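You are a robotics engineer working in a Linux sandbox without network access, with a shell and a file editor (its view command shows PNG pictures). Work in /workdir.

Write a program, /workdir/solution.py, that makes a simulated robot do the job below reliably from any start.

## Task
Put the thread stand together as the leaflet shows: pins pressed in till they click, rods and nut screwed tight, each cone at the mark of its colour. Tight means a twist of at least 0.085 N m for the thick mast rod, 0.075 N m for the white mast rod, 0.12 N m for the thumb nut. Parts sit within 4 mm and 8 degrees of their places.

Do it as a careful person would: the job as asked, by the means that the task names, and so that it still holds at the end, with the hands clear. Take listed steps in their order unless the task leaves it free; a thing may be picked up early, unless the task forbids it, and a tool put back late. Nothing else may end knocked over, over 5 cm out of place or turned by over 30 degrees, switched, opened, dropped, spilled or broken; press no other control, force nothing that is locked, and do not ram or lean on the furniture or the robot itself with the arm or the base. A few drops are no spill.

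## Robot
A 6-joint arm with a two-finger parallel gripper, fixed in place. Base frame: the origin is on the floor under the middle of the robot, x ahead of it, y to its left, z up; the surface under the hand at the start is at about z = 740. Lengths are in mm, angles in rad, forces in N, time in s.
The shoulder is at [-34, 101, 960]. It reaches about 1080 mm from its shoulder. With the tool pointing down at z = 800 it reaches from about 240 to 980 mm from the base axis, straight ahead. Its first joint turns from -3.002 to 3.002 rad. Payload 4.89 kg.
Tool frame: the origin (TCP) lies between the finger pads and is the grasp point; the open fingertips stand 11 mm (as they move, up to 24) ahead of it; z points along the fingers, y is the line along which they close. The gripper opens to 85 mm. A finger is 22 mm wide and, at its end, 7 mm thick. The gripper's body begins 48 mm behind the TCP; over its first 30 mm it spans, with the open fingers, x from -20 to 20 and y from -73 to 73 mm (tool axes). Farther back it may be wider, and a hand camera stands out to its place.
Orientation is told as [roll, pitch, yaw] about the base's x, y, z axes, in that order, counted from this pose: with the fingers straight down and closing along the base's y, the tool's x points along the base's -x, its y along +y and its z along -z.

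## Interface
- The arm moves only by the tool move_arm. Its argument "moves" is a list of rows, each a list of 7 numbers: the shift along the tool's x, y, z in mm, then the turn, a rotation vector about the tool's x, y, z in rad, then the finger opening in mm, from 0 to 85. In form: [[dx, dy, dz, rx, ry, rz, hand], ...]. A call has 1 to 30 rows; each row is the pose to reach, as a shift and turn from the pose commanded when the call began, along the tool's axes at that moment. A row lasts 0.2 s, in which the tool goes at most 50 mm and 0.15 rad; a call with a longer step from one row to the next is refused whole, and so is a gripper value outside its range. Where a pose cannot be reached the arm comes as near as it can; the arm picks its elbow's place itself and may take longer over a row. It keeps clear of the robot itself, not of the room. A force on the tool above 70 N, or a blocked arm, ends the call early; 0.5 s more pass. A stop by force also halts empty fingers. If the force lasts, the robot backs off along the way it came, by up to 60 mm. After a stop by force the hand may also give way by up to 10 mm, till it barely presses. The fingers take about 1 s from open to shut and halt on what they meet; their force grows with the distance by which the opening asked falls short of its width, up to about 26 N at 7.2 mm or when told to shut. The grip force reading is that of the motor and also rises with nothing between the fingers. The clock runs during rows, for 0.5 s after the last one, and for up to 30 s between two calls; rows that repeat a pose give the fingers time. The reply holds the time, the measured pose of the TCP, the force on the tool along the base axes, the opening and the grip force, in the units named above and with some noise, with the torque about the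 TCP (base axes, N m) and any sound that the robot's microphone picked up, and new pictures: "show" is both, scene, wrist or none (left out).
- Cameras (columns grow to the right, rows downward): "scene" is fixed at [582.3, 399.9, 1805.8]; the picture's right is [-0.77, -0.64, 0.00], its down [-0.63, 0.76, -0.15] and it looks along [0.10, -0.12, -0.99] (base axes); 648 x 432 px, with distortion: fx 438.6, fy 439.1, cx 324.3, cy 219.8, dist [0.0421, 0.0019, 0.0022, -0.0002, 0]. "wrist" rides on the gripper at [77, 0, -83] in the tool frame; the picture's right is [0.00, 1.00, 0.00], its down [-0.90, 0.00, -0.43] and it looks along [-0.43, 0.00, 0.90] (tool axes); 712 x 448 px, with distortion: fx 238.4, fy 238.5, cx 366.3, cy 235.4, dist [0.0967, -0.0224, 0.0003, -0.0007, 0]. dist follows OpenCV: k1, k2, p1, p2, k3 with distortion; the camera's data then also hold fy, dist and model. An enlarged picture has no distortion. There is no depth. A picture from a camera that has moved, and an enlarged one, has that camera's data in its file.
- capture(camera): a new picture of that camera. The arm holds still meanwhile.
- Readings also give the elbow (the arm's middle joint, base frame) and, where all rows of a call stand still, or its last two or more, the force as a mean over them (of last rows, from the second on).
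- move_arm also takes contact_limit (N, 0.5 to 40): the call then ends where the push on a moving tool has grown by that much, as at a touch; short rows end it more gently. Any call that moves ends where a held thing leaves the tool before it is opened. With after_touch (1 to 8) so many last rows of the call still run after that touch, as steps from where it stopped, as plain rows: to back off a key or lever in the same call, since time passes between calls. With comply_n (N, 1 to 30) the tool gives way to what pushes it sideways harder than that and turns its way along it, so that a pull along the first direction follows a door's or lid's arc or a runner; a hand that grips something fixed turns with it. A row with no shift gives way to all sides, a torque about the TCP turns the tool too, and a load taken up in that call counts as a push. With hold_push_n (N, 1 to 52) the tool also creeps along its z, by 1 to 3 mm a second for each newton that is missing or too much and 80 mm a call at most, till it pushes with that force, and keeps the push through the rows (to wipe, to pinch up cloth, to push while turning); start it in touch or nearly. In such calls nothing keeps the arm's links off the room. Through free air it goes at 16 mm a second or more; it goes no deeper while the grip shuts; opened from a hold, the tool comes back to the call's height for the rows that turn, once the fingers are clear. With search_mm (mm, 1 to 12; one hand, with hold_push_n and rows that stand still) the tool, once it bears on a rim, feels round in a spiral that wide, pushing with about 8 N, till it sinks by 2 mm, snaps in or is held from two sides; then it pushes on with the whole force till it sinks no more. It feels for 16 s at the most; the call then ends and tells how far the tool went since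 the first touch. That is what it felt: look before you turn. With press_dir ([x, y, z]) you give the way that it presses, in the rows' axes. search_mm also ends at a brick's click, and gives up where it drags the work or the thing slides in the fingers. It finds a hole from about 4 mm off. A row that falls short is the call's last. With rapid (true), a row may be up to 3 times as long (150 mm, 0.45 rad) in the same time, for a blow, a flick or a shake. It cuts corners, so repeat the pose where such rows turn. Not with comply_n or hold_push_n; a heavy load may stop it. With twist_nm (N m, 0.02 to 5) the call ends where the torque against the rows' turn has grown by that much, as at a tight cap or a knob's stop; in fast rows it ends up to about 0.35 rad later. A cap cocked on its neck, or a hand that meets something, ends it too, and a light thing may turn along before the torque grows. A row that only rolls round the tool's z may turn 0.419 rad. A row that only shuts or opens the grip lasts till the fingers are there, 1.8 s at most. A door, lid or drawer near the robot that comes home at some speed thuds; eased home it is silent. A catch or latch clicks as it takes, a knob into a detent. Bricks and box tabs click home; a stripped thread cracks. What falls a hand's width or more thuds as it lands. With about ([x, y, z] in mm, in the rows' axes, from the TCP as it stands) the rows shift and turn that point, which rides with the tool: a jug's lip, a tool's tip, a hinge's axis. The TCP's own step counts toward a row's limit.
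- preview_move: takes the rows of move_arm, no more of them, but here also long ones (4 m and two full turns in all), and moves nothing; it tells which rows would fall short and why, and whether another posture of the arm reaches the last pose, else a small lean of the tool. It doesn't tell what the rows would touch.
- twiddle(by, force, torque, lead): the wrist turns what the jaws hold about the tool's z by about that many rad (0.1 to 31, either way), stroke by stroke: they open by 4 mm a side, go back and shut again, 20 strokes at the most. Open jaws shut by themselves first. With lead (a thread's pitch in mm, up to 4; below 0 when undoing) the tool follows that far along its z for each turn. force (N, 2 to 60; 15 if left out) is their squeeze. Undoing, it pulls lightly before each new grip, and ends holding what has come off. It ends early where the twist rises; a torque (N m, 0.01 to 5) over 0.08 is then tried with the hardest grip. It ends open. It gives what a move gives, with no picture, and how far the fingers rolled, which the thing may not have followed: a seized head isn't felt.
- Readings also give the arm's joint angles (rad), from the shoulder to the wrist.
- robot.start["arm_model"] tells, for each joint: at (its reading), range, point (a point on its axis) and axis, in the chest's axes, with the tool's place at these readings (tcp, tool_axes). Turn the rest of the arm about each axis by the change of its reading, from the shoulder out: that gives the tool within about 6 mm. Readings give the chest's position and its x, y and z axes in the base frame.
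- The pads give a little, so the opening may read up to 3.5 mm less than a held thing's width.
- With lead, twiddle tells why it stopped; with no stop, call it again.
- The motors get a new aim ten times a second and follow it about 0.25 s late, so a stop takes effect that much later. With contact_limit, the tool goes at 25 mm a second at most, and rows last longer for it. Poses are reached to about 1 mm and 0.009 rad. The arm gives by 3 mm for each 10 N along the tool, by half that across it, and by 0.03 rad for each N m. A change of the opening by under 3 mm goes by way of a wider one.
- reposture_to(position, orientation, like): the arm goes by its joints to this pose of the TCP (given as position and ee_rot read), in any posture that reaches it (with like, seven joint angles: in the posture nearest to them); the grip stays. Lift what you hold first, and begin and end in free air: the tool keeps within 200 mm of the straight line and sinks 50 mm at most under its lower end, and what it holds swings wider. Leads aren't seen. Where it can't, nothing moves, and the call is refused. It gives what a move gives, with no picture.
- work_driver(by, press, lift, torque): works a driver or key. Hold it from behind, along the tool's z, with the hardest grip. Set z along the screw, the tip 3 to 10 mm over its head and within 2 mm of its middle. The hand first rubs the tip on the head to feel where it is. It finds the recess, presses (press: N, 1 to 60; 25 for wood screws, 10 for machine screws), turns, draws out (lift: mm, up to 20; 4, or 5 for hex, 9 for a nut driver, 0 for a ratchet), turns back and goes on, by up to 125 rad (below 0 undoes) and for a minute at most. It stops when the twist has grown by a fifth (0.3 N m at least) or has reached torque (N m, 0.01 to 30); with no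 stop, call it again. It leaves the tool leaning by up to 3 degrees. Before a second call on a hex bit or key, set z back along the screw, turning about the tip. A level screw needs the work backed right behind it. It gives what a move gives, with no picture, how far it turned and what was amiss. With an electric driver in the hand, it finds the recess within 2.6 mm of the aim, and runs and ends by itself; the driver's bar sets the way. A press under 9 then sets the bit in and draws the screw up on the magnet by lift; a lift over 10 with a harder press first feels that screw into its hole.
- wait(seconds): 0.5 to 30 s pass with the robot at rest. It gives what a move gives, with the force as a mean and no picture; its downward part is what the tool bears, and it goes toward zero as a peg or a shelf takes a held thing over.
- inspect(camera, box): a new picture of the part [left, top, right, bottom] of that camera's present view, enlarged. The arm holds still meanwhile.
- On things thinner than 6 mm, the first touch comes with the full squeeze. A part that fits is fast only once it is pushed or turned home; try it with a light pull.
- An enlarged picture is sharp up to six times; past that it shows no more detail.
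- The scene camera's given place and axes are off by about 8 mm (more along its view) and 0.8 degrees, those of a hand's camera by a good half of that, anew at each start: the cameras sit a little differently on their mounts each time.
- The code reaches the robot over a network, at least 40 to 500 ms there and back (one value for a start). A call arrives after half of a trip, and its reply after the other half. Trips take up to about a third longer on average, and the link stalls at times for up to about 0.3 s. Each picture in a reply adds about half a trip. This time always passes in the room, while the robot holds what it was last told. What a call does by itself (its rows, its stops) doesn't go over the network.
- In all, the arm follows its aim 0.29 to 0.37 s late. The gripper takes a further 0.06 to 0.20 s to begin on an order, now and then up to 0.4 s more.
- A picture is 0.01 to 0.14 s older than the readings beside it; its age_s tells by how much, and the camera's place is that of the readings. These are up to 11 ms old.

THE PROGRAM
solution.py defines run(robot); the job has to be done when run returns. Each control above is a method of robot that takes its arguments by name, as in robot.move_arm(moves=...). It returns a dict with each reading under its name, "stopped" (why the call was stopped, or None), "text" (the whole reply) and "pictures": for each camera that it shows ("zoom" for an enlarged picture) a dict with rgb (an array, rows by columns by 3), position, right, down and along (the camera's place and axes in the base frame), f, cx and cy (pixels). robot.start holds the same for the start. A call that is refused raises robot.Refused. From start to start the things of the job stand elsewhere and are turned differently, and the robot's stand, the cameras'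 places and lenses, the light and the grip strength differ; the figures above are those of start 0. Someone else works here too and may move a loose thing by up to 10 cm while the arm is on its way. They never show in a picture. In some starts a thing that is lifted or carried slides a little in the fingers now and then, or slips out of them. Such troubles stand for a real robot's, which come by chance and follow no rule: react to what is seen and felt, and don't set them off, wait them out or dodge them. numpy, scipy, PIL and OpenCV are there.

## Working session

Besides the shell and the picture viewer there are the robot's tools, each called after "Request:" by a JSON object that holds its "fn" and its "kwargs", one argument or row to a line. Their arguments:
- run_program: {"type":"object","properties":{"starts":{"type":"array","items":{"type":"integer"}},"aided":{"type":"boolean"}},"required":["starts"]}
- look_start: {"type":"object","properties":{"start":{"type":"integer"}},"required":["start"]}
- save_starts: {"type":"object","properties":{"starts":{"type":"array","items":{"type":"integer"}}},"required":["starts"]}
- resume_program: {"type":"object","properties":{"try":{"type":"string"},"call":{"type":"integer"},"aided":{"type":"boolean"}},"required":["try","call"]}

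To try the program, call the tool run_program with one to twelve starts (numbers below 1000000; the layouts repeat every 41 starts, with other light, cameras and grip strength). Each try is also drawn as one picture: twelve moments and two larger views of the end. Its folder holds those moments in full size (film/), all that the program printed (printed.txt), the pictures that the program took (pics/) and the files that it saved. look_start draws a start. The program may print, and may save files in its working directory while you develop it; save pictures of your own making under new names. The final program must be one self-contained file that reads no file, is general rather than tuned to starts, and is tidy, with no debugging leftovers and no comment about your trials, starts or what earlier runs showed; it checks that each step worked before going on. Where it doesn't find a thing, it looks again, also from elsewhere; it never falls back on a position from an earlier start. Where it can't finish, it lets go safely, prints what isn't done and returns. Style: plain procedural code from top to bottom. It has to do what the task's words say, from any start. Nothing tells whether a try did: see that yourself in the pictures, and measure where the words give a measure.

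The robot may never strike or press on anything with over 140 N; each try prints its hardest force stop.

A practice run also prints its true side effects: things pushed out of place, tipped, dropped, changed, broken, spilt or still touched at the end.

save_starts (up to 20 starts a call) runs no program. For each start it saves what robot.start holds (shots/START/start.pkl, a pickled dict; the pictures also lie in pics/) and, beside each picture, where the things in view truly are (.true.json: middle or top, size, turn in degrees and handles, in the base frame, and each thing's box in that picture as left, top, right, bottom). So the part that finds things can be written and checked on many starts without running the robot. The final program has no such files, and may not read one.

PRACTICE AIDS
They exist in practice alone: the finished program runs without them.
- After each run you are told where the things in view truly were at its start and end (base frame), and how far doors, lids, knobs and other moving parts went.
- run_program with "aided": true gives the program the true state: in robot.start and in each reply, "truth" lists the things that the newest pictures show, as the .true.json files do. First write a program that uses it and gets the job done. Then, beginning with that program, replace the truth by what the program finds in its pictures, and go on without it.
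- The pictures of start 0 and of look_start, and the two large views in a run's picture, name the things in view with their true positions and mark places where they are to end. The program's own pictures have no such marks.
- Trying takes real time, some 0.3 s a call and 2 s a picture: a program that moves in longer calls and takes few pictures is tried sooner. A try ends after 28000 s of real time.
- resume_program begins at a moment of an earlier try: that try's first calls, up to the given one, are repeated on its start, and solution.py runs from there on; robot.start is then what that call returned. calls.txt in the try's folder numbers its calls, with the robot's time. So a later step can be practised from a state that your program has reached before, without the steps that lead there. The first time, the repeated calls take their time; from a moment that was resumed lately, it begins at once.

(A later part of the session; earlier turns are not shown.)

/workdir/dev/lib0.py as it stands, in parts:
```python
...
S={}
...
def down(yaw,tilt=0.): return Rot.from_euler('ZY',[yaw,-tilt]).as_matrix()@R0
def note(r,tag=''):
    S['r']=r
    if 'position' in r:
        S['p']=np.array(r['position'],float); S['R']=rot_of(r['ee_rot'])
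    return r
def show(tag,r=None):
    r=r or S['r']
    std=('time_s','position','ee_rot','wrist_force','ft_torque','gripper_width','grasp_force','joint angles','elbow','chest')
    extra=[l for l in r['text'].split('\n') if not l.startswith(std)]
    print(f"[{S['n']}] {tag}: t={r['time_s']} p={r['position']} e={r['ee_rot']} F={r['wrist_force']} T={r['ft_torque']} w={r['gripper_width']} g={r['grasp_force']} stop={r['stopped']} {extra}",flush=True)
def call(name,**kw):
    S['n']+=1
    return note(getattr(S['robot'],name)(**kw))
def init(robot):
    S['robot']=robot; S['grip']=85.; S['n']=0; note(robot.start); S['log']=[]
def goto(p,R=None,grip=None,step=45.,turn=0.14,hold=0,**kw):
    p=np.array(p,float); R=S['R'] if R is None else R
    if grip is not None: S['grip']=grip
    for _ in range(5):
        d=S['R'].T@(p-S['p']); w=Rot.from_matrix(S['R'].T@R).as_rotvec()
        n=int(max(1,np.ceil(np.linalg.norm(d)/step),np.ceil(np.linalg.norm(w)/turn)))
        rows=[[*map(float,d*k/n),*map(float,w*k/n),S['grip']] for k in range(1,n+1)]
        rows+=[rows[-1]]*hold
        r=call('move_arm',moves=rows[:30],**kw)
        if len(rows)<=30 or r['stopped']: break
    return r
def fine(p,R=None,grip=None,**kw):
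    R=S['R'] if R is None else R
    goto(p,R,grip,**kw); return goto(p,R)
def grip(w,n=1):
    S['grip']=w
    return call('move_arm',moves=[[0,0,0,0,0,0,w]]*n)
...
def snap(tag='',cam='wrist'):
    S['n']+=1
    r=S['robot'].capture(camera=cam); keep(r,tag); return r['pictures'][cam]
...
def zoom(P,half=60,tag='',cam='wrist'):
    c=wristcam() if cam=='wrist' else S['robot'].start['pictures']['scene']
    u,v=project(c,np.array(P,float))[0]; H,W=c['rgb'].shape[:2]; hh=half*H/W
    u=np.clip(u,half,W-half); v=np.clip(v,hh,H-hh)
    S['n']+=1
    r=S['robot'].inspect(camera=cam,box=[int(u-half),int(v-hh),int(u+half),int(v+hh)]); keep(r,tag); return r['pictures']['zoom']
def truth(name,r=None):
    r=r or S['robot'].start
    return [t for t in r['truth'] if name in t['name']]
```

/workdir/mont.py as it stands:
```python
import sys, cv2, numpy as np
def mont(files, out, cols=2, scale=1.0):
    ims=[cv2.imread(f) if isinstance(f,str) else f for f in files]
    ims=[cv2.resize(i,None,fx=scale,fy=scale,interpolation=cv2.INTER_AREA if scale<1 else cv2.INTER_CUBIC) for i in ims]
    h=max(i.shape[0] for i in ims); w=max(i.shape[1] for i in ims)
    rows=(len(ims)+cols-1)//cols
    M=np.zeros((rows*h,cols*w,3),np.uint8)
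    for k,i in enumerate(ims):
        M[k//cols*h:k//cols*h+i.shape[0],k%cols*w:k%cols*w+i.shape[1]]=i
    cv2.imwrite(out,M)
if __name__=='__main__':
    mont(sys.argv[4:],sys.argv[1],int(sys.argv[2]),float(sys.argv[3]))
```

```bash
cd /workdir; R=runs/003_start0; cut -c1-130 $R/printed.txt | head -60; ls $R $R/pics | head -70; P=$R/pics; python3 mont.py tmp/a.png 3 0.9 $(ls $P/*.png | sed -n 3,14p); python3 mont.py tmp/b.png 3 0.9 $(ls $P/*.png | sed -n 15,29p)
```

```text
[1] go: t=2.8 p=[597.4, 329.3, 999.5] e=[0.0, 0.0, 0.0] F=[-1.2, 0.0, 0.0] T=[-0.01, -0.02, -0.02] w=85.3 g=0.0 stop=None ["joints
[2.6 0.7 0.5] [0.335, 0.34, 0.0, 1.538, 1.88, 1.571, 0.335]
[2] fine: t=4.6 p=[601.1, 329.8, 999.4] e=[0.0, 0.0, 0.0] F=[0.3, 0.8, 0.5] T=[-0.02, 0.0, 0.01] w=85.3 g=0.1 stop=None ["joints a
[3] go: t=6.2 p=[723.8, 265.9, 901.9] e=[0.002, 0.003, 0.0] F=[0.3, -0.7, -0.8] T=[0.03, 0.02, 0.01] w=85.3 g=0.1 stop=None ["join
[-1.8  0.1 -1.9] [0.192, 0.618, 0.0, 1.381, 1.995, 1.569, 0.192]
[4] fine: t=7.2 p=[721.7, 266.3, 900.1] e=[0.0, 0.0, 0.0] F=[-0.4, 0.4, 0.4] T=[0.01, -0.02, -0.01] w=85.3 g=0.0 stop=None ["joint
[8] go: t=9.5 p=[722.4, 266.7, 809.5] e=[0.0, 0.002, 0.0] F=[0.5, -0.6, -0.7] T=[-0.02, 0.05, 0.01] w=85.3 g=0.1 stop=None ["joint
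[-0.4 -0.7  0.5] [0.194, 0.724, 0.0, 1.463, 2.185, 1.571, 0.194]
[9] fine: t=10.4 p=[721.8, 266.0, 809.5] e=[0.0, 0.0, 0.0] F=[0.1, -0.5, -0.7] T=[-0.01, -0.03, -0.01] w=85.3 g=0.1 stop=None ["jo
[13] go: t=14.3 p=[721.9, 266.3, 901.0] e=[-0.003, 0.002, 1.499] F=[0.3, 0.0, 0.1] T=[-0.02, -0.03, 0.0] w=85.3 g=0.2 stop=None ["
[ 0.1 -0.3 -1. ] [0.195, 0.614, 0.0, 1.391, 2.007, 1.574, -1.304]
[14] fine: t=15.3 p=[721.7, 265.0, 899.9] e=[-0.003, 0.002, 1.499] F=[0.4, 1.1, 0.2] T=[0.02, 0.0, -0.01] w=85.3 g=0.1 stop=None [
[17] go: t=21.1 p=[721.8, 266.8, 898.1] e=[-0.005, 0.002, -1.5] F=[-0.1, -0.6, 0.3] T=[0.01, 0.01, 0.02] w=85.3 g=0.1 stop=None ["
[ 0.2 -0.8  1.9] [0.194, 0.62, 0.0, 1.388, 2.002, 1.569, 1.693]
[18] fine: t=22.1 p=[721.7, 266.5, 900.3] e=[0.007, -0.002, -1.498] F=[0.7, 0.0, 0.0] T=[-0.01, 0.0, 0.03] w=85.3 g=0.1 stop=None 
[21] go: t=25.7 p=[723.1, 265.6, 900.9] e=[0.005, 0.0, 0.002] F=[-0.5, -0.8, -0.2] T=[-0.01, -0.02, 0.01] w=85.3 g=0.0 stop=None [
[-1.1  0.4 -0.9] [0.19, 0.614, 0.0, 1.388, 2.004, 1.566, 0.188]
[22] fine: t=26.6 p=[721.8, 265.8, 899.8] e=[-0.001, 0.007, 0.0] F=[0.6, 1.1, 1.2] T=[-0.02, 0.02, -0.03] w=85.3 g=0.1 stop=None [
[23] go: t=28.0 p=[800.8, 219.6, 959.5] e=[0.003, -0.349, 0.0] F=[0.6, 0.4, 0.0] T=[0.01, -0.01, -0.01] w=85.3 g=0.0 stop=None ["j
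[-0.8  0.4  0.5] [0.126, 0.572, 0.0, 1.429, 2.349, 1.611, 0.119]
[24] fine: t=29.0 p=[800.0, 220.5, 960.7] e=[-0.005, -0.356, 0.001] F=[-0.7, 0.8, 0.7] T=[0.04, 0.02, -0.02] w=85.3 g=0.0 stop=Non
dict_keys(['stopped', 'text', '2.40 times; it has an f, cx and cy of its own', 'truth', 'pictures'])
[26] go: t=31.3 p=[739.7, 98.8, 900.0] e=[0.003, -0.003, 0.002] F=[-0.5, -0.6, 0.0] T=[0.03, 0.0, 0.02] w=85.3 g=0.0 stop=None ["j
[0.3 1.2 0. ] [-0.052, 0.555, 0.0, 1.491, 2.051, 1.567, -0.054]
[27] fine: t=32.3 p=[740.0, 100.3, 900.9] e=[-0.005, 0.004, -0.007] F=[0.1, 0.3, 0.4] T=[0.05, -0.01, 0.03] w=85.3 g=0.1 stop=None
[28] go: t=35.7 p=[739.0, 101.3, 899.8] e=[-0.001, 0.003, -1.728] F=[0.2, 0.4, 0.5] T=[-0.02, 0.02, 0.0] w=85.3 g=0.1 stop=None ["
[ 1.  -1.3  0.2] [-0.051, 0.557, 0.0, 1.489, 2.044, 1.567, 1.679]
[29] fine: t=36.7 p=[739.5, 100.8, 899.5] e=[-0.001, 0.003, -1.726] F=[0.5, 0.3, -0.3] T=[-0.02, 0.01, 0.02] w=85.3 g=0.2 stop=Non
[35] go: t=41.6 p=[867.8, 23.7, 900.5] e=[-0.004, 0.004, -0.002] F=[0.7, 0.8, -0.5] T=[0.0, 0.02, 0.04] w=85.3 g=0.1 stop=None ["j
[ 0.2  1.3 -0.5] [-0.136, 0.846, 0.0, 0.977, 1.82, 1.574, -0.134]
[36] fine: t=42.6 p=[867.9, 25.4, 900.7] e=[0.002, -0.003, -0.003] F=[0.0, 0.7, 0.6] T=[-0.01, 0.01, 0.03] w=85.3 g=0.1 stop=None 
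[37] go: t=44.0 p=[868.3, 24.1, 789.7] e=[-0.003, -0.003, 0.005] F=[-1.1, 0.4, 0.5] T=[0.04, 0.0, 0.02] w=85.3 g=0.2 stop=None ["j
[-0.3  0.9  0.3] [-0.136, 0.951, 0.0, 1.082, 2.037, 1.574, -0.14]
[38] fine: t=45.0 p=[868.3, 24.9, 790.3] e=[0.003, 0.0, -0.003] F=[0.8, -0.3, 0.6] T=[-0.01, 0.02, -0.01] w=85.3 g=0.1 stop=None [
[41] go: t=47.0 p=[867.4, 25.9, 899.7] e=[0.003, 0.0, -0.003] F=[0.1, 0.4, 0.2] T=[0.02, -0.04, 0.0] w=85.3 g=0.0 stop=None ["join
[ 0.6 -0.9  0.3] [-0.136, 0.845, 0.0, 0.984, 1.827, 1.569, -0.131]
[42] fine: t=48.1 p=[867.7, 25.1, 899.9] e=[-0.004, -0.003, 0.005] F=[-0.5, 0.5, -0.1] T=[0.03, 0.02, -0.02] w=85.3 g=0.1 stop=Non
[43] go: t=50.5 p=[546.3, 33.9, 901.3] e=[0.002, 0.0, -0.002] F=[-0.1, -0.1, -0.4] T=[-0.01, 0.02, -0.02] w=85.3 g=0.0 stop=None [
[-0.3 -0.9 -1.3] [-0.209, 0.134, 0.0, 2.087, 2.222, 1.569, -0.208]
[44] fine: t=51.5 p=[546.8, 32.5, 899.8] e=[0.002, 0.005, -0.003] F=[0.0, -0.6, 0.7] T=[0.02, 0.0, -0.03] w=85.3 g=0.1 stop=None [
[45] go: t=53.0 p=[544.4, 31.4, 798.4] e=[-0.005, 0.002, 0.005] F=[-0.2, -0.3, 0.3] T=[0.03, -0.01, -0.01] w=85.3 g=0.0 stop=None 
[1.6 1.6 1.6] [-0.213, 0.339, 0.0, 2.189, 2.527, 1.576, -0.216]
[46] fine: t=54.0 p=[546.1, 32.7, 800.8] e=[0.002, -0.007, -0.003] F=[0.1, 0.0, -0.3] T=[-0.04, 0.01, -0.01] w=85.3 g=0.1 stop=Non
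[50] go: t=56.2 p=[547.5, 34.0, 900.7] e=[-0.005, 0.0, -0.004] F=[1.5, -0.3, 0.7] T=[-0.01, 0.01, 0.02] w=85.3 g=0.1 stop=None ["j
[-1.5 -1.  -0.7] [-0.206, 0.14, 0.0, 2.086, 2.224, 1.576, -0.202]
[51] fine: t=57.2 p=[546.9, 33.3, 899.3] e=[0.004, 0.007, 0.005] F=[0.0, -0.6, 1.2] T=[0.01, -0.01, -0.03] w=85.3 g=0.1 stop=None 
[52] go: t=60.3 p=[555.2, 346.3, 899.6] e=[-0.002, -0.004, 0.003] F=[-1.0, -0.6, 0.2] T=[0.01, 0.0, 0.02] w=85.3 g=0.0 stop=None [
[0.8 1.7 0.4] [0.387, 0.384, 0.0, 1.759, 2.147, 1.573, 0.386]
[53] fine: t=61.3 p=[556.0, 348.4, 900.7] e=[0.005, 0.003, -0.005] F=[-0.2, 0.2, 0.6] T=[0.01, -0.01, -0.03] w=85.3 g=0.0 stop=Non
[54] go: t=63.5 p=[520.4, 348.9, 800.7] e=[-0.002, -0.003, 0.002] F=[-0.2, 0.1, 0.1] T=[-0.01, 0.04, -0.01] w=85.3 g=0.2 stop=None
[-0.4 -0.9 -0.7] [0.415, 0.49, 0.0, 1.922, 2.414, 1.573, 0.414]
[55] fine: t=64.5 p=[520.1, 347.6, 800.7] e=[-0.002, -0.003, 0.003] F=[-0.9, -0.3, -0.4] T=[-0.01, 0.0, -0.01] w=85.3 g=0.0 stop=N
[58] go: t=66.5 p=[519.5, 347.9, 899.3] e=[0.002, 0.005, -0.007] F=[-0.4, -0.4, -0.1] T=[0.03, 0.02, 0.02] w=85.3 g=0.1 stop=None 
[0.5 0.1 0.7] [0.412, 0.328, 0.0, 1.84, 2.162, 1.567, 0.417]
[59] fine: t=67.5 p=[520.2, 348.6, 900.0] e=[-0.005, 0.0, 0.004] F=[0.5, -0.1, -0.2] T=[0.01, -0.03, 0.02] w=85.3 g=0.0 stop=None 
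[60] go: t=69.5 p=[520.9, 479.5, 869.8] e=[-0.004, -0.002, 0.801] F=[-0.8, 1.0, -0.3] T=[-0.02, -0.03, -0.01] w=85.3 g=0.0 stop=No
[-0.9  0.5  0.2] [0.602, 0.546, 0.0, 1.595, 2.143, 1.573, -0.197]
[61] fine: t=70.5 p=[520.5, 479.9, 870.0] e=[0.009, 0.004, 0.798] F=[0.2, 0.4, -0.9] T=[0.0, -0.01, 0.03] w=85.3 g=0.1 stop=None [
runs/003_start0:
calls.txt
film
film.png
log.pkl
pics
printed.txt
solution.py

runs/003_start0/pics:
000_scene.json
000_scene.png
000_wrist.json
000_wrist.png
006_wrist.json
006_wrist.png
007_zoom.json
007_zoom.png
008_zoom.json
008_zoom.png
011_wrist.json
011_wrist.png
012_zoom.json
012_zoom.png
013_zoom.json
013_zoom.png
017_wrist.json
017_wrist.png
018_zoom.json
018_zoom.png
022_wrist.json
022_wrist.png
023_zoom.json
023_zoom.png
029_wrist.json
029_wrist.png
030_zoom.json
030_zoom.png
036_wrist.json
036_wrist.png
037_zoom.json
037_zoom.png
038_zoom.json
038_zoom.png
040_zoom.json
040_zoom.png
041_zoom.json
041_zoom.png
047_wrist.json
047_wrist.png
048_zoom.json
048_zoom.png
057_wrist.json
057_wrist.png
058_zoom.json
058_zoom.png
059_zoom.json
059_zoom.png
067_wrist.json
067_wrist.png
068_zoom.json
068_zoom.png
074_wrist.json
074_wrist.png
075_zoom.json
075_zoom.png
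```

View /workdir/tmp/a.png

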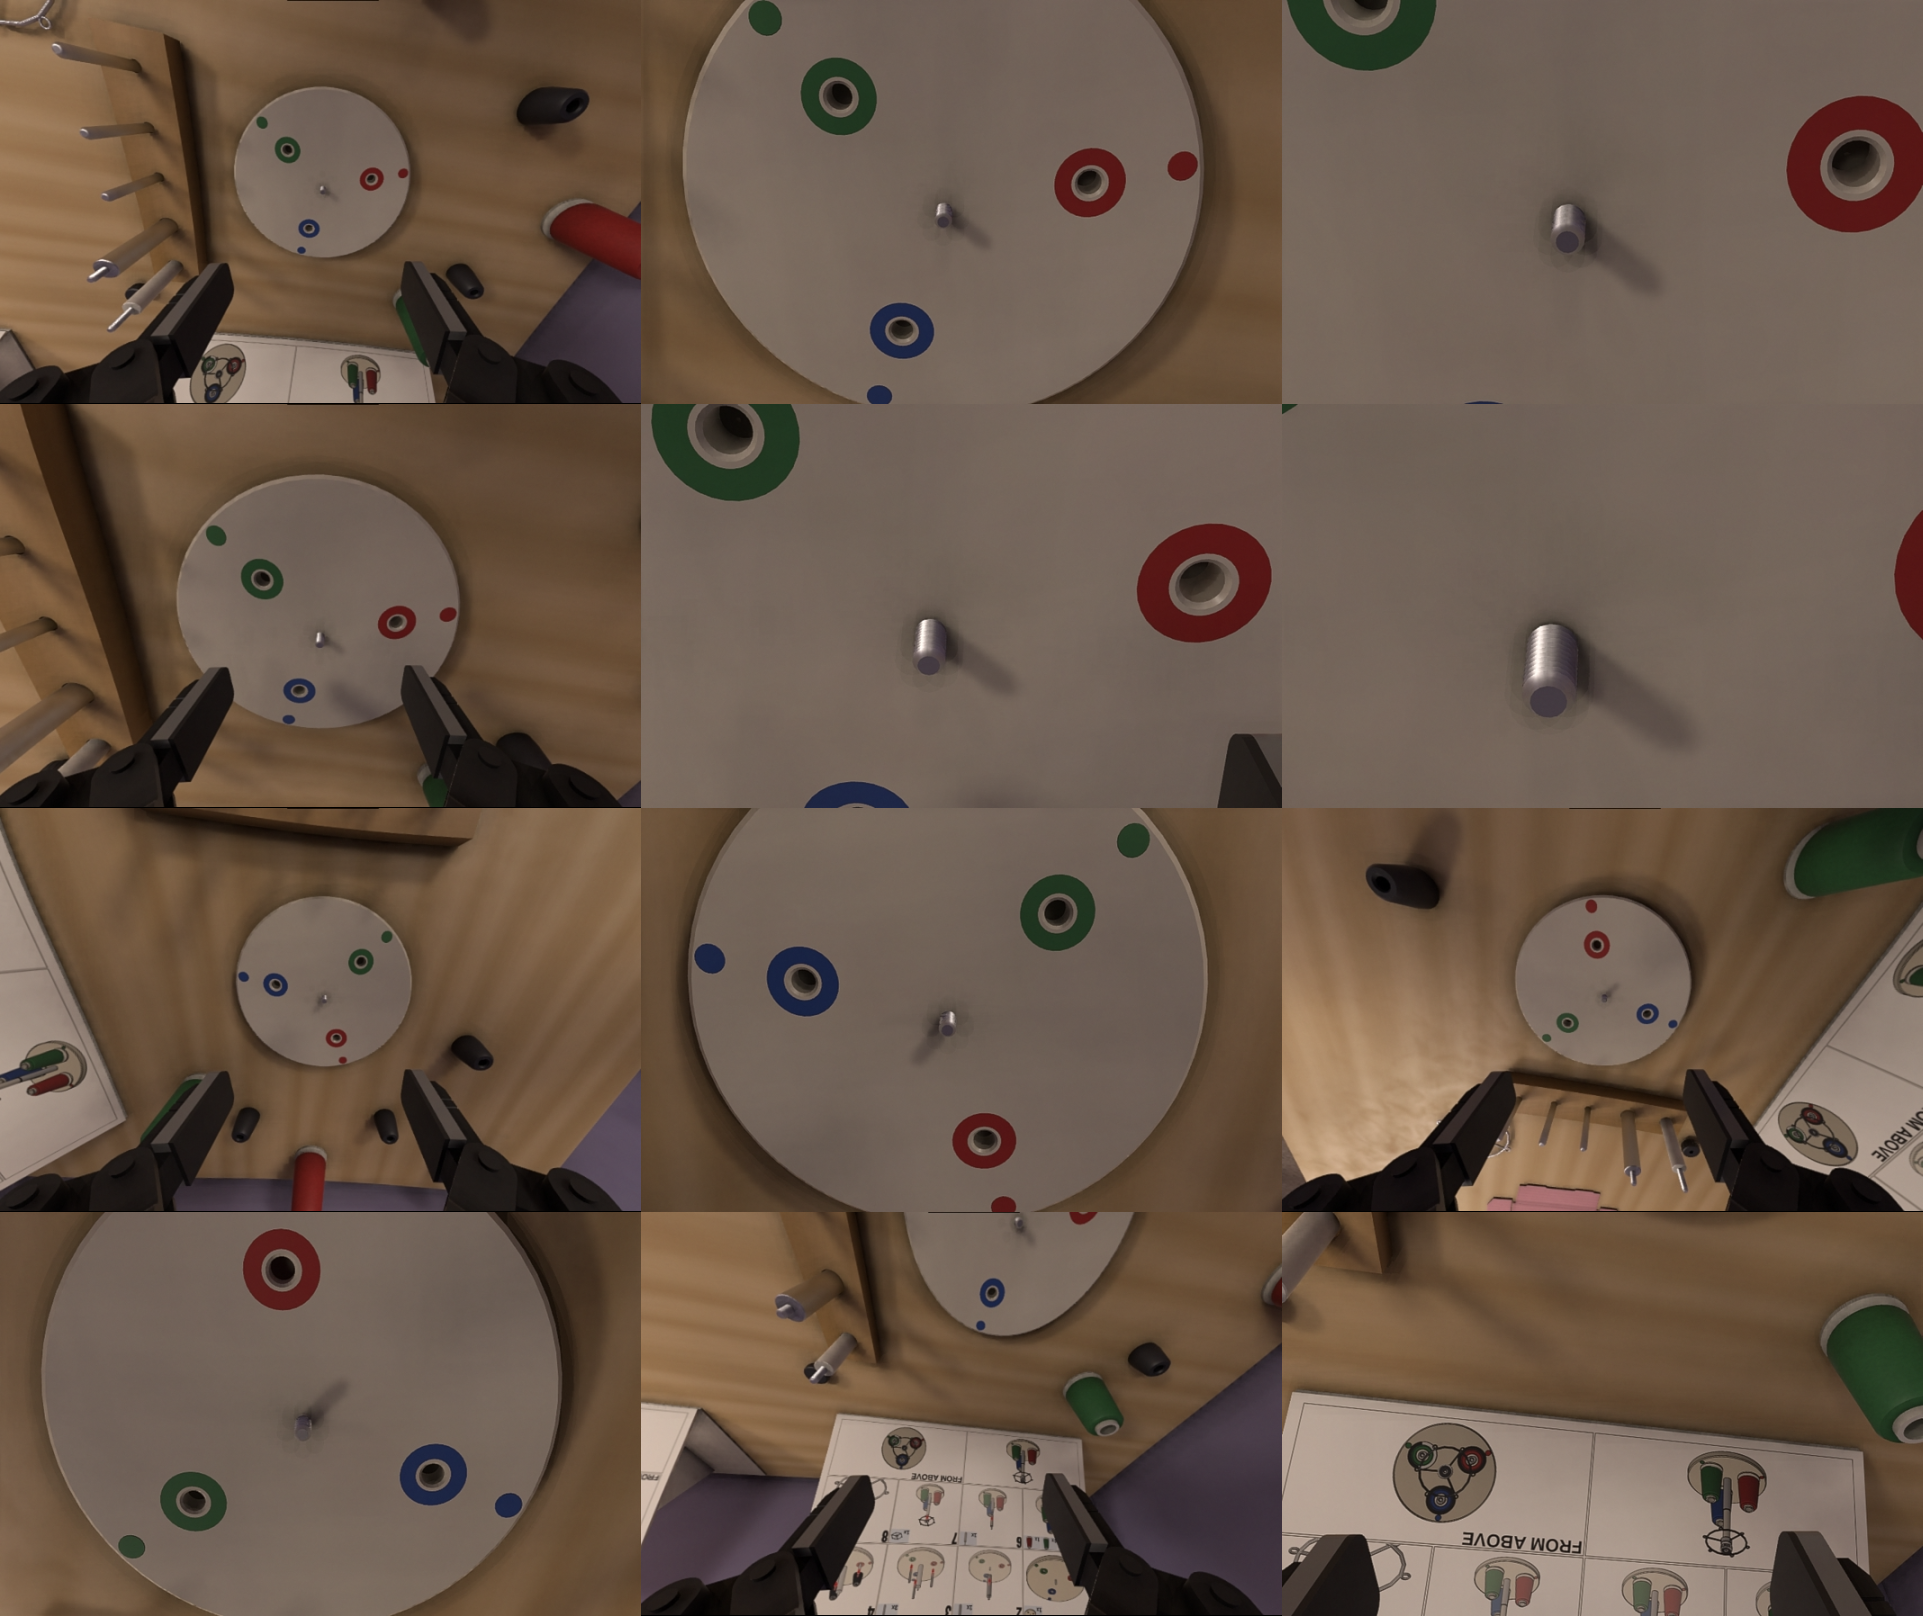

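View /workdir/tmp/b.png

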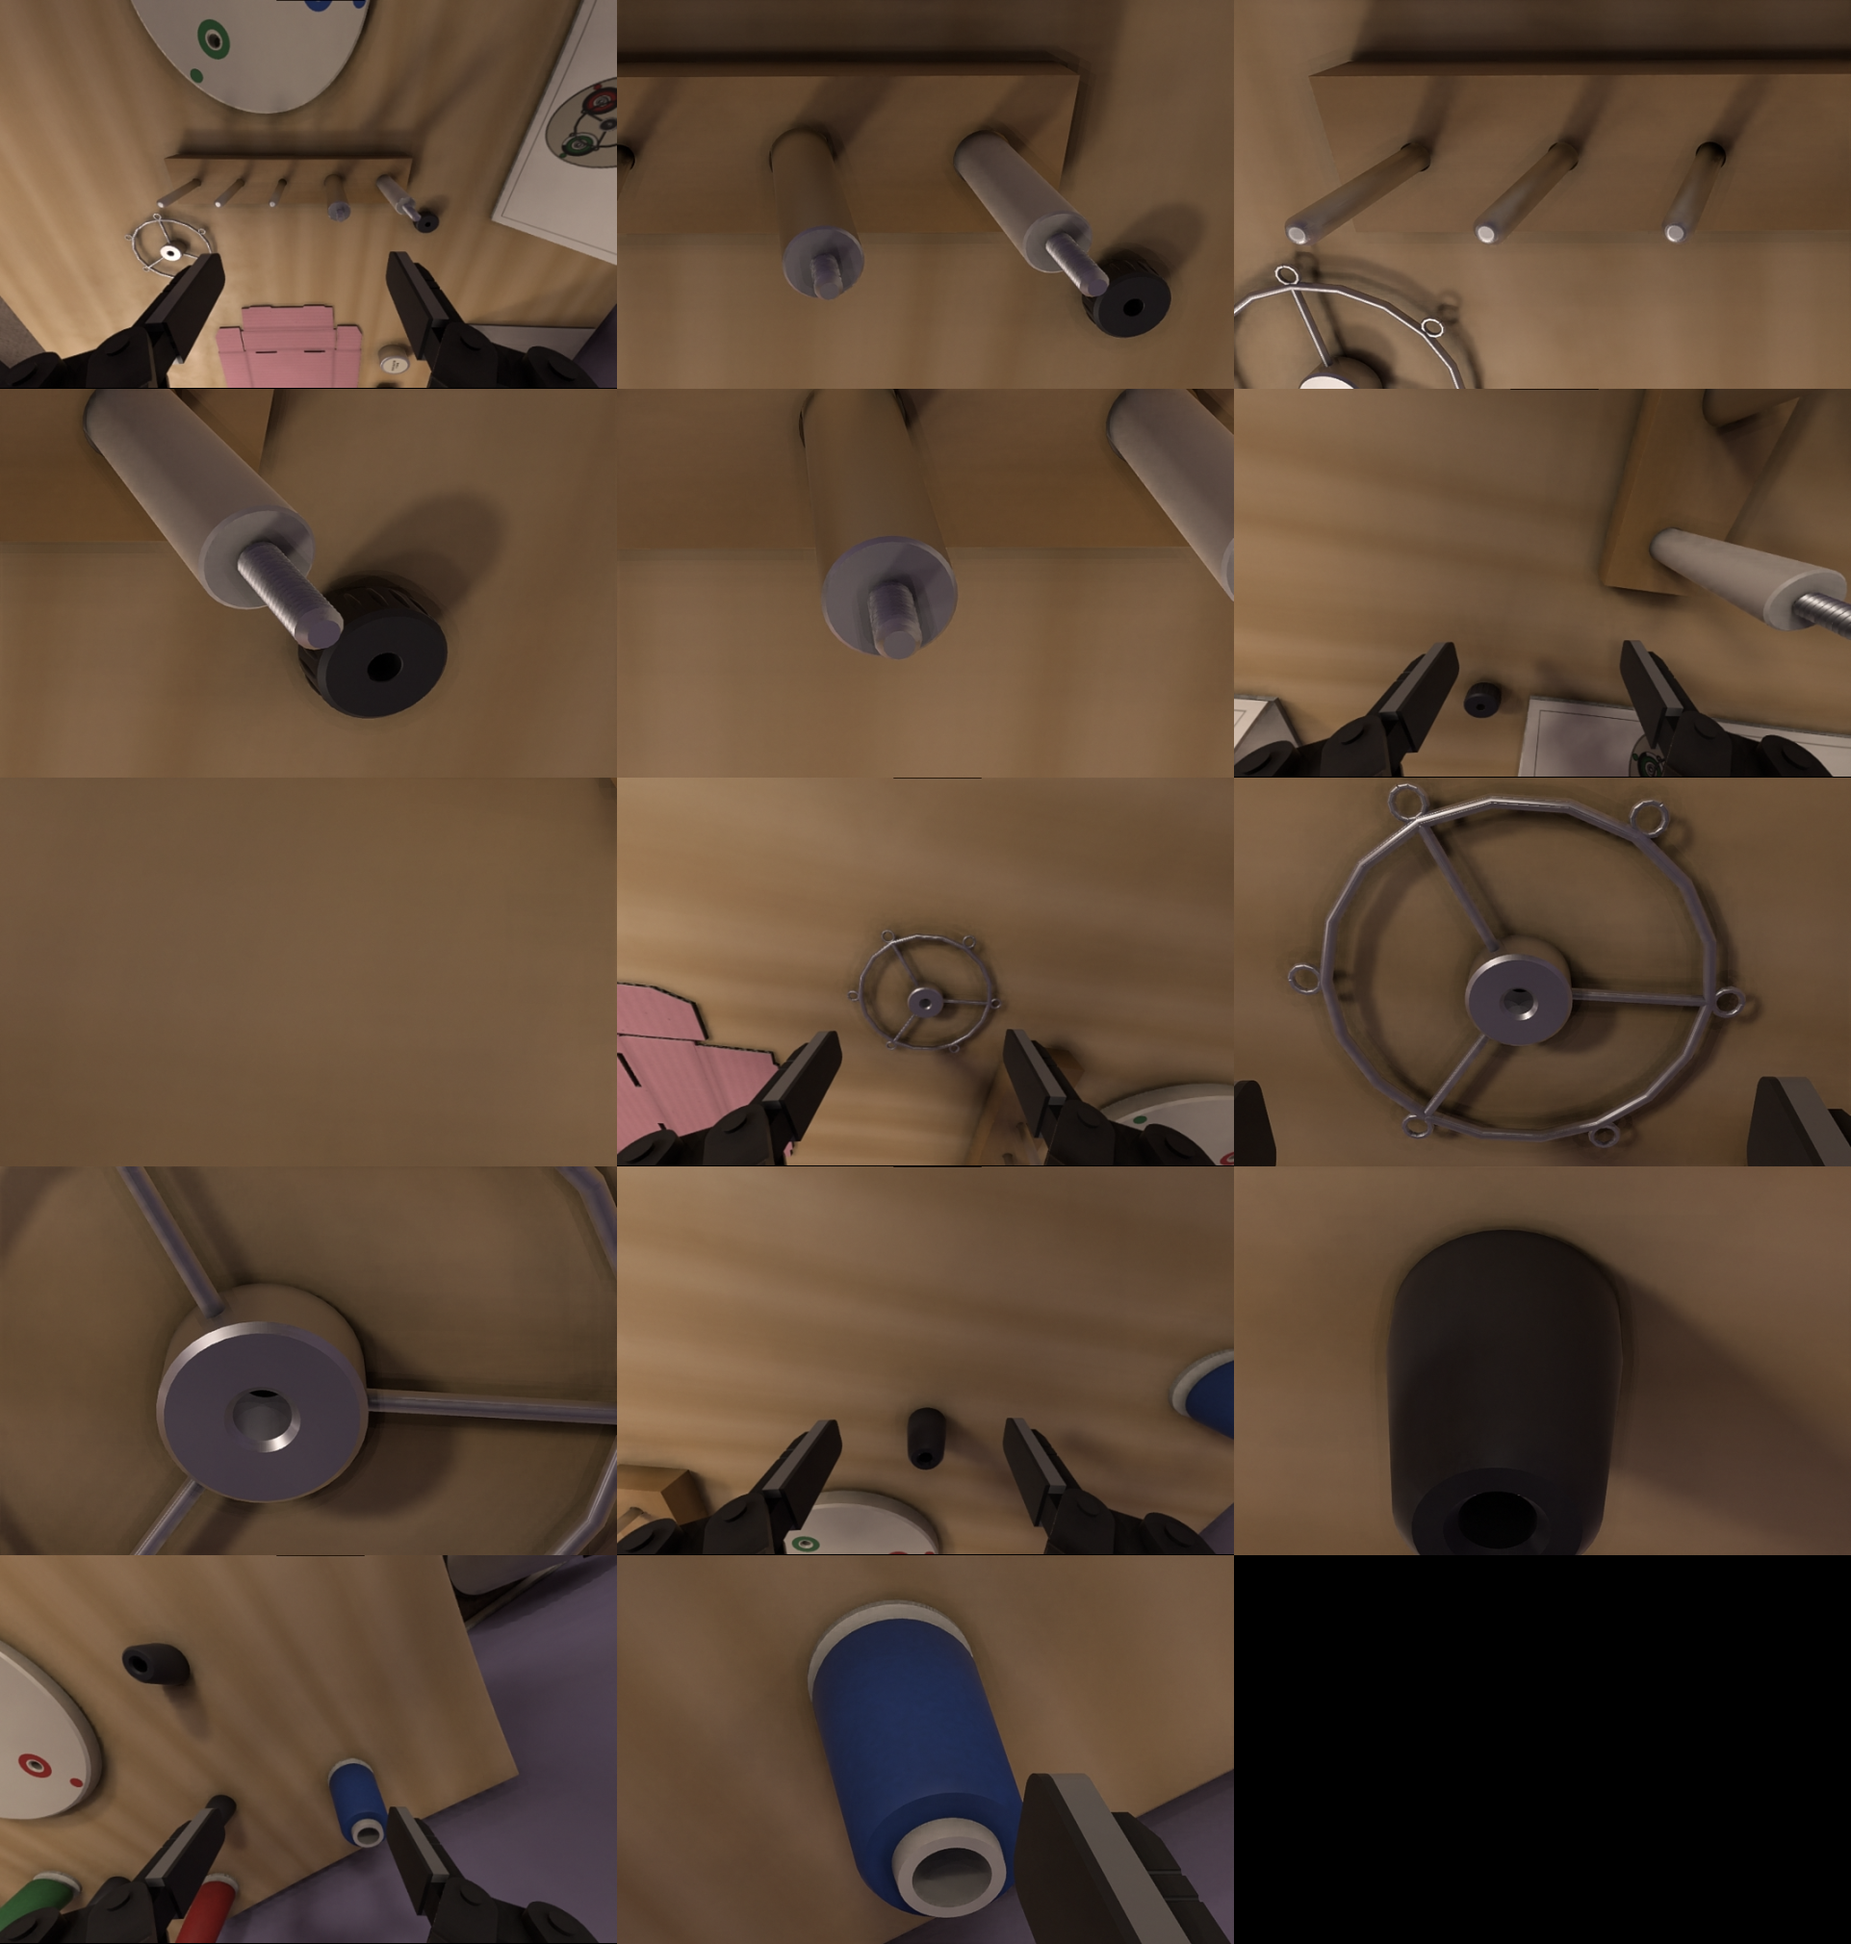

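```bash
cd /workdir; python3 - <<'EOF'
s=open('dev/lib0.py').read()
s=s.replace('''def init(robot):
    S['robot']=robot; S['grip']=85.; S['n']=0; note(robot.start); S['log']=[]''','''def init(robot):
    S['robot']=robot; S['grip']=85.; S['n']=0; note(robot.start); S['log']=[]; sync()
def sync():
    S['cp']=S['p'].copy(); S['cR']=S['R'].copy()''')
s=s.replace("p=np.array(p,float); R=S['R'] if R is None else R\n    if grip","p=np.array(p,float); R=S['cR'] if R is None else R\n    if grip")
s=s.replace("d=S['R'].T@(p-S['p']); w=Rot.from_matrix(S['R'].T@R).as_rotvec()","d=S['cR'].T@(p-S['cp']); w=Rot.from_matrix(S['cR'].T@R).as_rotvec()")
s=s.replace("""        if len(rows)<=30 or r['stopped']: break""","""        last=np.array(rows[:30][-1]); S['cp']=S['cp']+S['cR']@last[:3]; S['cR']=S['cR']@Rot.from_rotvec(last[3:6]).as_matrix()
        if r['stopped'] or 'hold_push_n' in kw: sync()
        if len(rows)<=30 or r['stopped']: break""")
s=s.replace("""    R=S['R'] if R is None else R
    goto(p,R,grip,**kw); return goto(p,R)""","""    p=np.array(p,float); goto(p,R,grip,hold=1,**kw); show('coarse'); return goto(S['cp']+p-S['p'],hold=1)""")
s=s.replace("'elbow','chest')","'elbow','chest','joints allow')")
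open('dev/lib0.py','w').write(s)
EOF
cat > dev/e2.py <<'EOF'
def run(robot):
    init(robot)
    R=down(0.)
    goto([763,98,920],down(-0.157),45); show('over')
    fine([763,98,870]); show('f')
    goto([763,98,812],step=20,hold=1); show('down')
    for i in range(2): goto(S['cp']); show('same')
    grip(0); show('grip'); snap('held0')
    goto([763,98,880],step=20); show('lift'); snap('held'); zoom(S['p']+[0,0,-30],100)
    goto([722,266,880],R); show('carry')
    fine([722,266,845]); show('over stud'); snap('over'); zoom([722,266,770],60)
    goto([722,266,820],step=3,contact_limit=3); show('touch')
    r=call('move_arm',moves=[[0,0,0,0,0,0,0]]*3,hold_push_n=8,search_mm=4); show('search'); sync(); zoom([722,266,770],60)
    for i in range(4):
        r=call('twiddle',by=25,force=25,torque=0.1,lead=1.0); show('twiddle'); print(truth('thick',r), truth('base',r))
        zoom([722,266,770],60)
        if r['stopped'] or 'rose' in r['text']: break
    sync(); S['grip']=40
    goto(S['p']+[0,0,80]); show('up'); snap('up')
EOF
cat dev/lib0.py dev/e2.py > solution.py
```

```text
(no output)
```

Request:
{"fn": "run_program", "kwargs": {
  "starts": [0],
  "aided": true
}}

```text
start 0: the program ran to its end; ended at 189 s after 27 calls; force stops 0; side effects: none; picture: runs/004_start0/film.png
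truly, at the start (base frame, mm): thread stand base middle [722.0, 266.0, 754.0], turned -109.0 degrees; cone holder middle [556.0, 348.0, 758.0], turned 118.0 degrees; red thread cone middle [768.0, 544.0, 782.0], turned 131.0 degrees; cone holder middle [651.0, 464.0, 758.0], turned -66.0 degrees; green thread cone middle [897.0, 390.0, 782.0], turned -51.0 degrees; cone holder middle [848.0, 444.0, 758.0], turned 137.0 degrees; blue thread cone middle [520.0, 544.0, 782.0], turned 170.0 degrees; thread guide ring middle [546.0, 33.0, 746.0], turned -34.0 degrees; spool pin middle [620.0, 120.0, 780.0], turned -99.0 degrees; spool pin middle [664.0, 113.0, 780.0], turned -99.0 degrees; spool pin middle [708.0, 106.0, 780.0], turned -99.0 degrees; thick mast rod middle [763.0, 98.0, 793.0], turned -99.0 degrees; white mast rod middle [817.0, 89.0, 793.0], turned -99.0 degrees; thumb nut middle [868.0, 25.0, 748.0], turned 148.0 degrees
truly, at the end (base frame, mm): thread stand base middle [721.0, 266.0, 754.0], turned -109.0 degrees; cone holder middle [556.0, 348.0, 758.0], turned 118.0 degrees; red thread cone middle [768.0, 544.0, 782.0], turned 131.0 degrees; cone holder middle [651.0, 464.0, 758.0], turned -66.0 degrees; green thread cone middle [897.0, 390.0, 782.0], turned -51.0 degrees; cone holder middle [848.0, 444.0, 758.0], turned 137.0 degrees; blue thread cone middle [520.0, 544.0, 782.0], turned 170.0 degrees; thread guide ring middle [546.0, 33.0, 746.0], turned -34.0 degrees; spool pin middle [619.0, 120.0, 780.0], turned -99.0 degrees; spool pin middle [664.0, 113.0, 780.0], turned -99.0 degrees; spool pin middle [708.0, 106.0, 780.0], turned -99.0 degrees; thick mast rod middle [721.0, 266.0, 805.0], turned -76.0 degrees; white mast rod middle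 [817.0, 89.0, 793.0], turned -99.0 degrees; thumb nut middle [868.0, 25.0, 748.0], turned 148.0 degrees; pin block middle [718.0, 105.0, 750.0], turned -99.0 degrees; thread stand leaflet middle [1072.0, 206.0, 873.0], turned -99.0 degrees
truly, parts that move: pink kit box inner wall turns from 90 (shut) to 0 (open) degrees: 0 at the start, 0 to 0 on the way, 0 at the end
e force on the tool changed by as much as was asked; the commanded pose now lies on the row's line, as far along as the tool got ["stopped in row 7: the force on the tool changed by as much as was asked; the commanded pose now lies on the row's line, as far along as the tool got"]
[18] search: t=25.2 p=[722.2, 265.6, 829.9] e=[0.001, -0.007, -0.004] F=[0.7, 0.7, 0.8] T=[-0.01, -0.05, -0.03] w=17.9 g=26.2 stop=stopped in row 3: it sank and bears again, or is held from two sides; the commanded pose is now the measured one ['mean force: [0.56, -2.19, 6.99]', 'the tool went since the first touch: [-0.2, -0.2, -0.1]', 'stopped in row 3: it sank and bears again, or is held from two sides; the commanded pose is now the measured one']
[20] twiddle: t=90.5 p=[721.3, 265.8, 826.4] e=[0.003, 0.005, -2.449] F=[0.0, 0.2, 0.6] T=[0.01, -0.01, -0.01] w=28.0 g=0.1 stop=None ['mean force: [0.16, 0.07, 0.0]', 'fingers rolled: 18.151', 'strokes: 7']
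[{'name': 'thick mast rod', 'centre': [721.0, 266.0, 808.0], 'size': [19.0, 19.0, 97.0], 'yaw': -50.0, 'tilt': 0, 'foot_top_z': [759.0, 856.0]}] [{'name': 'thread stand base', 'centre': [721.0, 266.0, 754.0], 'size': [184.0, 184.0, 28.0], 'yaw': -109.0, 'tilt': 0, 'foot_top_z': [740.0, 768.0]}]
[22] twiddle: t=152.8 p=[721.1, 265.7, 824.6] e=[0.007, -0.004, -2.449] F=[-0.4, -0.3, -0.6] T=[0.04, -0.01, -0.01] w=28.0 g=0.1 stop=None ['mean force: [0.08, 0.33, 0.0]', 'fingers rolled: 15.708', 'strokes: 6']
[{'name': 'thick mast rod', 'centre': [721.0, 266.0, 805.0], 'size': [19.0, 19.0, 97.0], 'yaw': 131.0, 'tilt': 0, 'foot_top_z': [757.0, 854.0]}] [{'name': 'thread stand base', 'centre': [721.0, 266.0, 754.0], 'size': [184.0, 184.0, 28.0], 'yaw': -109.0, 'tilt': 0, 'foot_top_z': [740.0, 768.0]}]
[24] twiddle: t=187.5 p=[721.4, 265.9, 824.2] e=[-0.004, -0.003, 0.002] F=[0.4, -1.0, 0.3] T=[0.0, 0.05, 0.01] w=27.6 g=0.0 stop=the twist at the wrist rose to the torque asked for ['mean force: [-0.07, -0.01, -0.03]', 'fingers rolled: 3.56', 'strokes: 4', 'stopped: the twist at the wrist rose to the torque asked for']
[{'name': 'thick mast rod', 'centre': [721.0, 266.0, 805.0], 'size': [19.0, 19.0, 97.0], 'yaw': -76.0, 'tilt': 0, 'foot_top_z': [756.0, 853.0]}] [{'name': 'thread stand base', 'centre': [721.0, 266.0, 754.0], 'size': [184.0, 184.0, 28.0], 'yaw': -109.0, 'tilt': 0, 'foot_top_z': [740.0, 768.0]}]
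[26] up: t=189.0 p=[722.7, 266.9, 904.9] e=[-0.004, -0.005, 0.002] F=[0.1, 0.6, 0.9] T=[-0.02, -0.02, 0.0] w=40.5 g=0.1 stop=None []
```

```bash
cd /workdir; R=runs/004_start0; cut -c1-200 $R/printed.txt | head -14; P=$R/pics; python3 mont.py tmp/a.png 3 0.7 $(ls $P/*.png | sed -n 3,14p)
```

```text
[1] over: t=3.5 p=[763.6, 97.3, 918.0] e=[-0.004, 0.002, -0.155] F=[-0.2, -0.4, -0.5] T=[-0.01, -0.03, -0.02] w=45.0 g=0.0 stop=None []
[2] coarse: t=4.9 p=[763.3, 97.7, 868.4] e=[-0.004, 0.002, -0.155] F=[0.0, 0.2, 0.6] T=[-0.03, 0.02, -0.02] w=45.0 g=0.0 stop=None []
[3] f: t=6.0 p=[763.0, 97.5, 870.8] e=[-0.004, 0.0, -0.155] F=[-0.5, -0.6, 0.5] T=[0.0, 0.01, 0.02] w=45.0 g=0.0 stop=None []
[4] down: t=7.7 p=[764.0, 98.1, 812.4] e=[-0.004, 0.002, -0.155] F=[-0.7, 0.8, -0.4] T=[0.02, 0.02, 0.01] w=45.0 g=0.1 stop=None []
[5] same: t=8.6 p=[764.0, 98.0, 812.7] e=[-0.004, 0.0, -0.155] F=[-0.9, 0.9, 0.1] T=[0.03, 0.0, -0.03] w=45.0 g=0.1 stop=None ['mean force: [-0.21, -0.24, -0.03]']
[6] same: t=9.6 p=[764.0, 98.0, 812.6] e=[-0.004, 0.0, -0.155] F=[-0.3, 0.4, -0.6] T=[0.01, -0.03, 0.01] w=45.0 g=0.0 stop=None ['mean force: [-0.22, -0.14, 0.38]']
[7] grip: t=11.2 p=[764.0, 98.0, 812.7] e=[-0.004, 0.0, -0.155] F=[0.1, 0.6, 0.8] T=[-0.03, -0.01, -0.03] w=17.9 g=25.4 stop=None ['mean force: [-0.17, 0.0, -0.05]']
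[9] lift: t=13.1 p=[762.6, 97.5, 879.3] e=[-0.004, 0.0, -0.155] F=[-0.3, -0.3, -0.7] T=[0.01, 0.0, -0.01] w=17.9 g=26.0 stop=None []
[12] carry: t=15.3 p=[721.9, 265.2, 881.0] e=[-0.002, 0.006, -0.002] F=[0.3, 0.2, -0.9] T=[-0.01, -0.02, -0.01] w=17.9 g=26.7 stop=None []
[13] coarse: t=16.4 p=[721.5, 265.2, 845.5] e=[0.0, 0.004, -0.003] F=[0.2, -0.4, -1.1] T=[-0.01, 0.03, -0.04] w=17.9 g=25.7 stop=None []
[14] over stud: t=17.6 p=[721.8, 266.6, 844.5] e=[0.0, 0.006, -0.003] F=[-0.1, 1.1, 0.0] T=[0.02, 0.01, 0.0] w=17.9 g=25.9 stop=None []
[17] touch: t=20.4 p=[722.3, 265.8, 830.0] e=[-0.002, 0.0, -0.004] F=[0.5, -0.3, 0.0] T=[0.03, 0.0, 0.01] w=17.9 g=26.0 stop=stopped in row 7: the force on the tool changed by as much as was asked; th
[18] search: t=25.2 p=[722.2, 265.6, 829.9] e=[0.001, -0.007, -0.004] F=[0.7, 0.7, 0.8] T=[-0.01, -0.05, -0.03] w=17.9 g=26.2 stop=stopped in row 3: it sank and bears again, or is held from two sides;
[20] twiddle: t=90.5 p=[721.3, 265.8, 826.4] e=[0.003, 0.005, -2.449] F=[0.0, 0.2, 0.6] T=[0.01, -0.01, -0.01] w=28.0 g=0.1 stop=None ['mean force: [0.16, 0.07, 0.0]', 'fingers rolled: 18.151', 'strok
```

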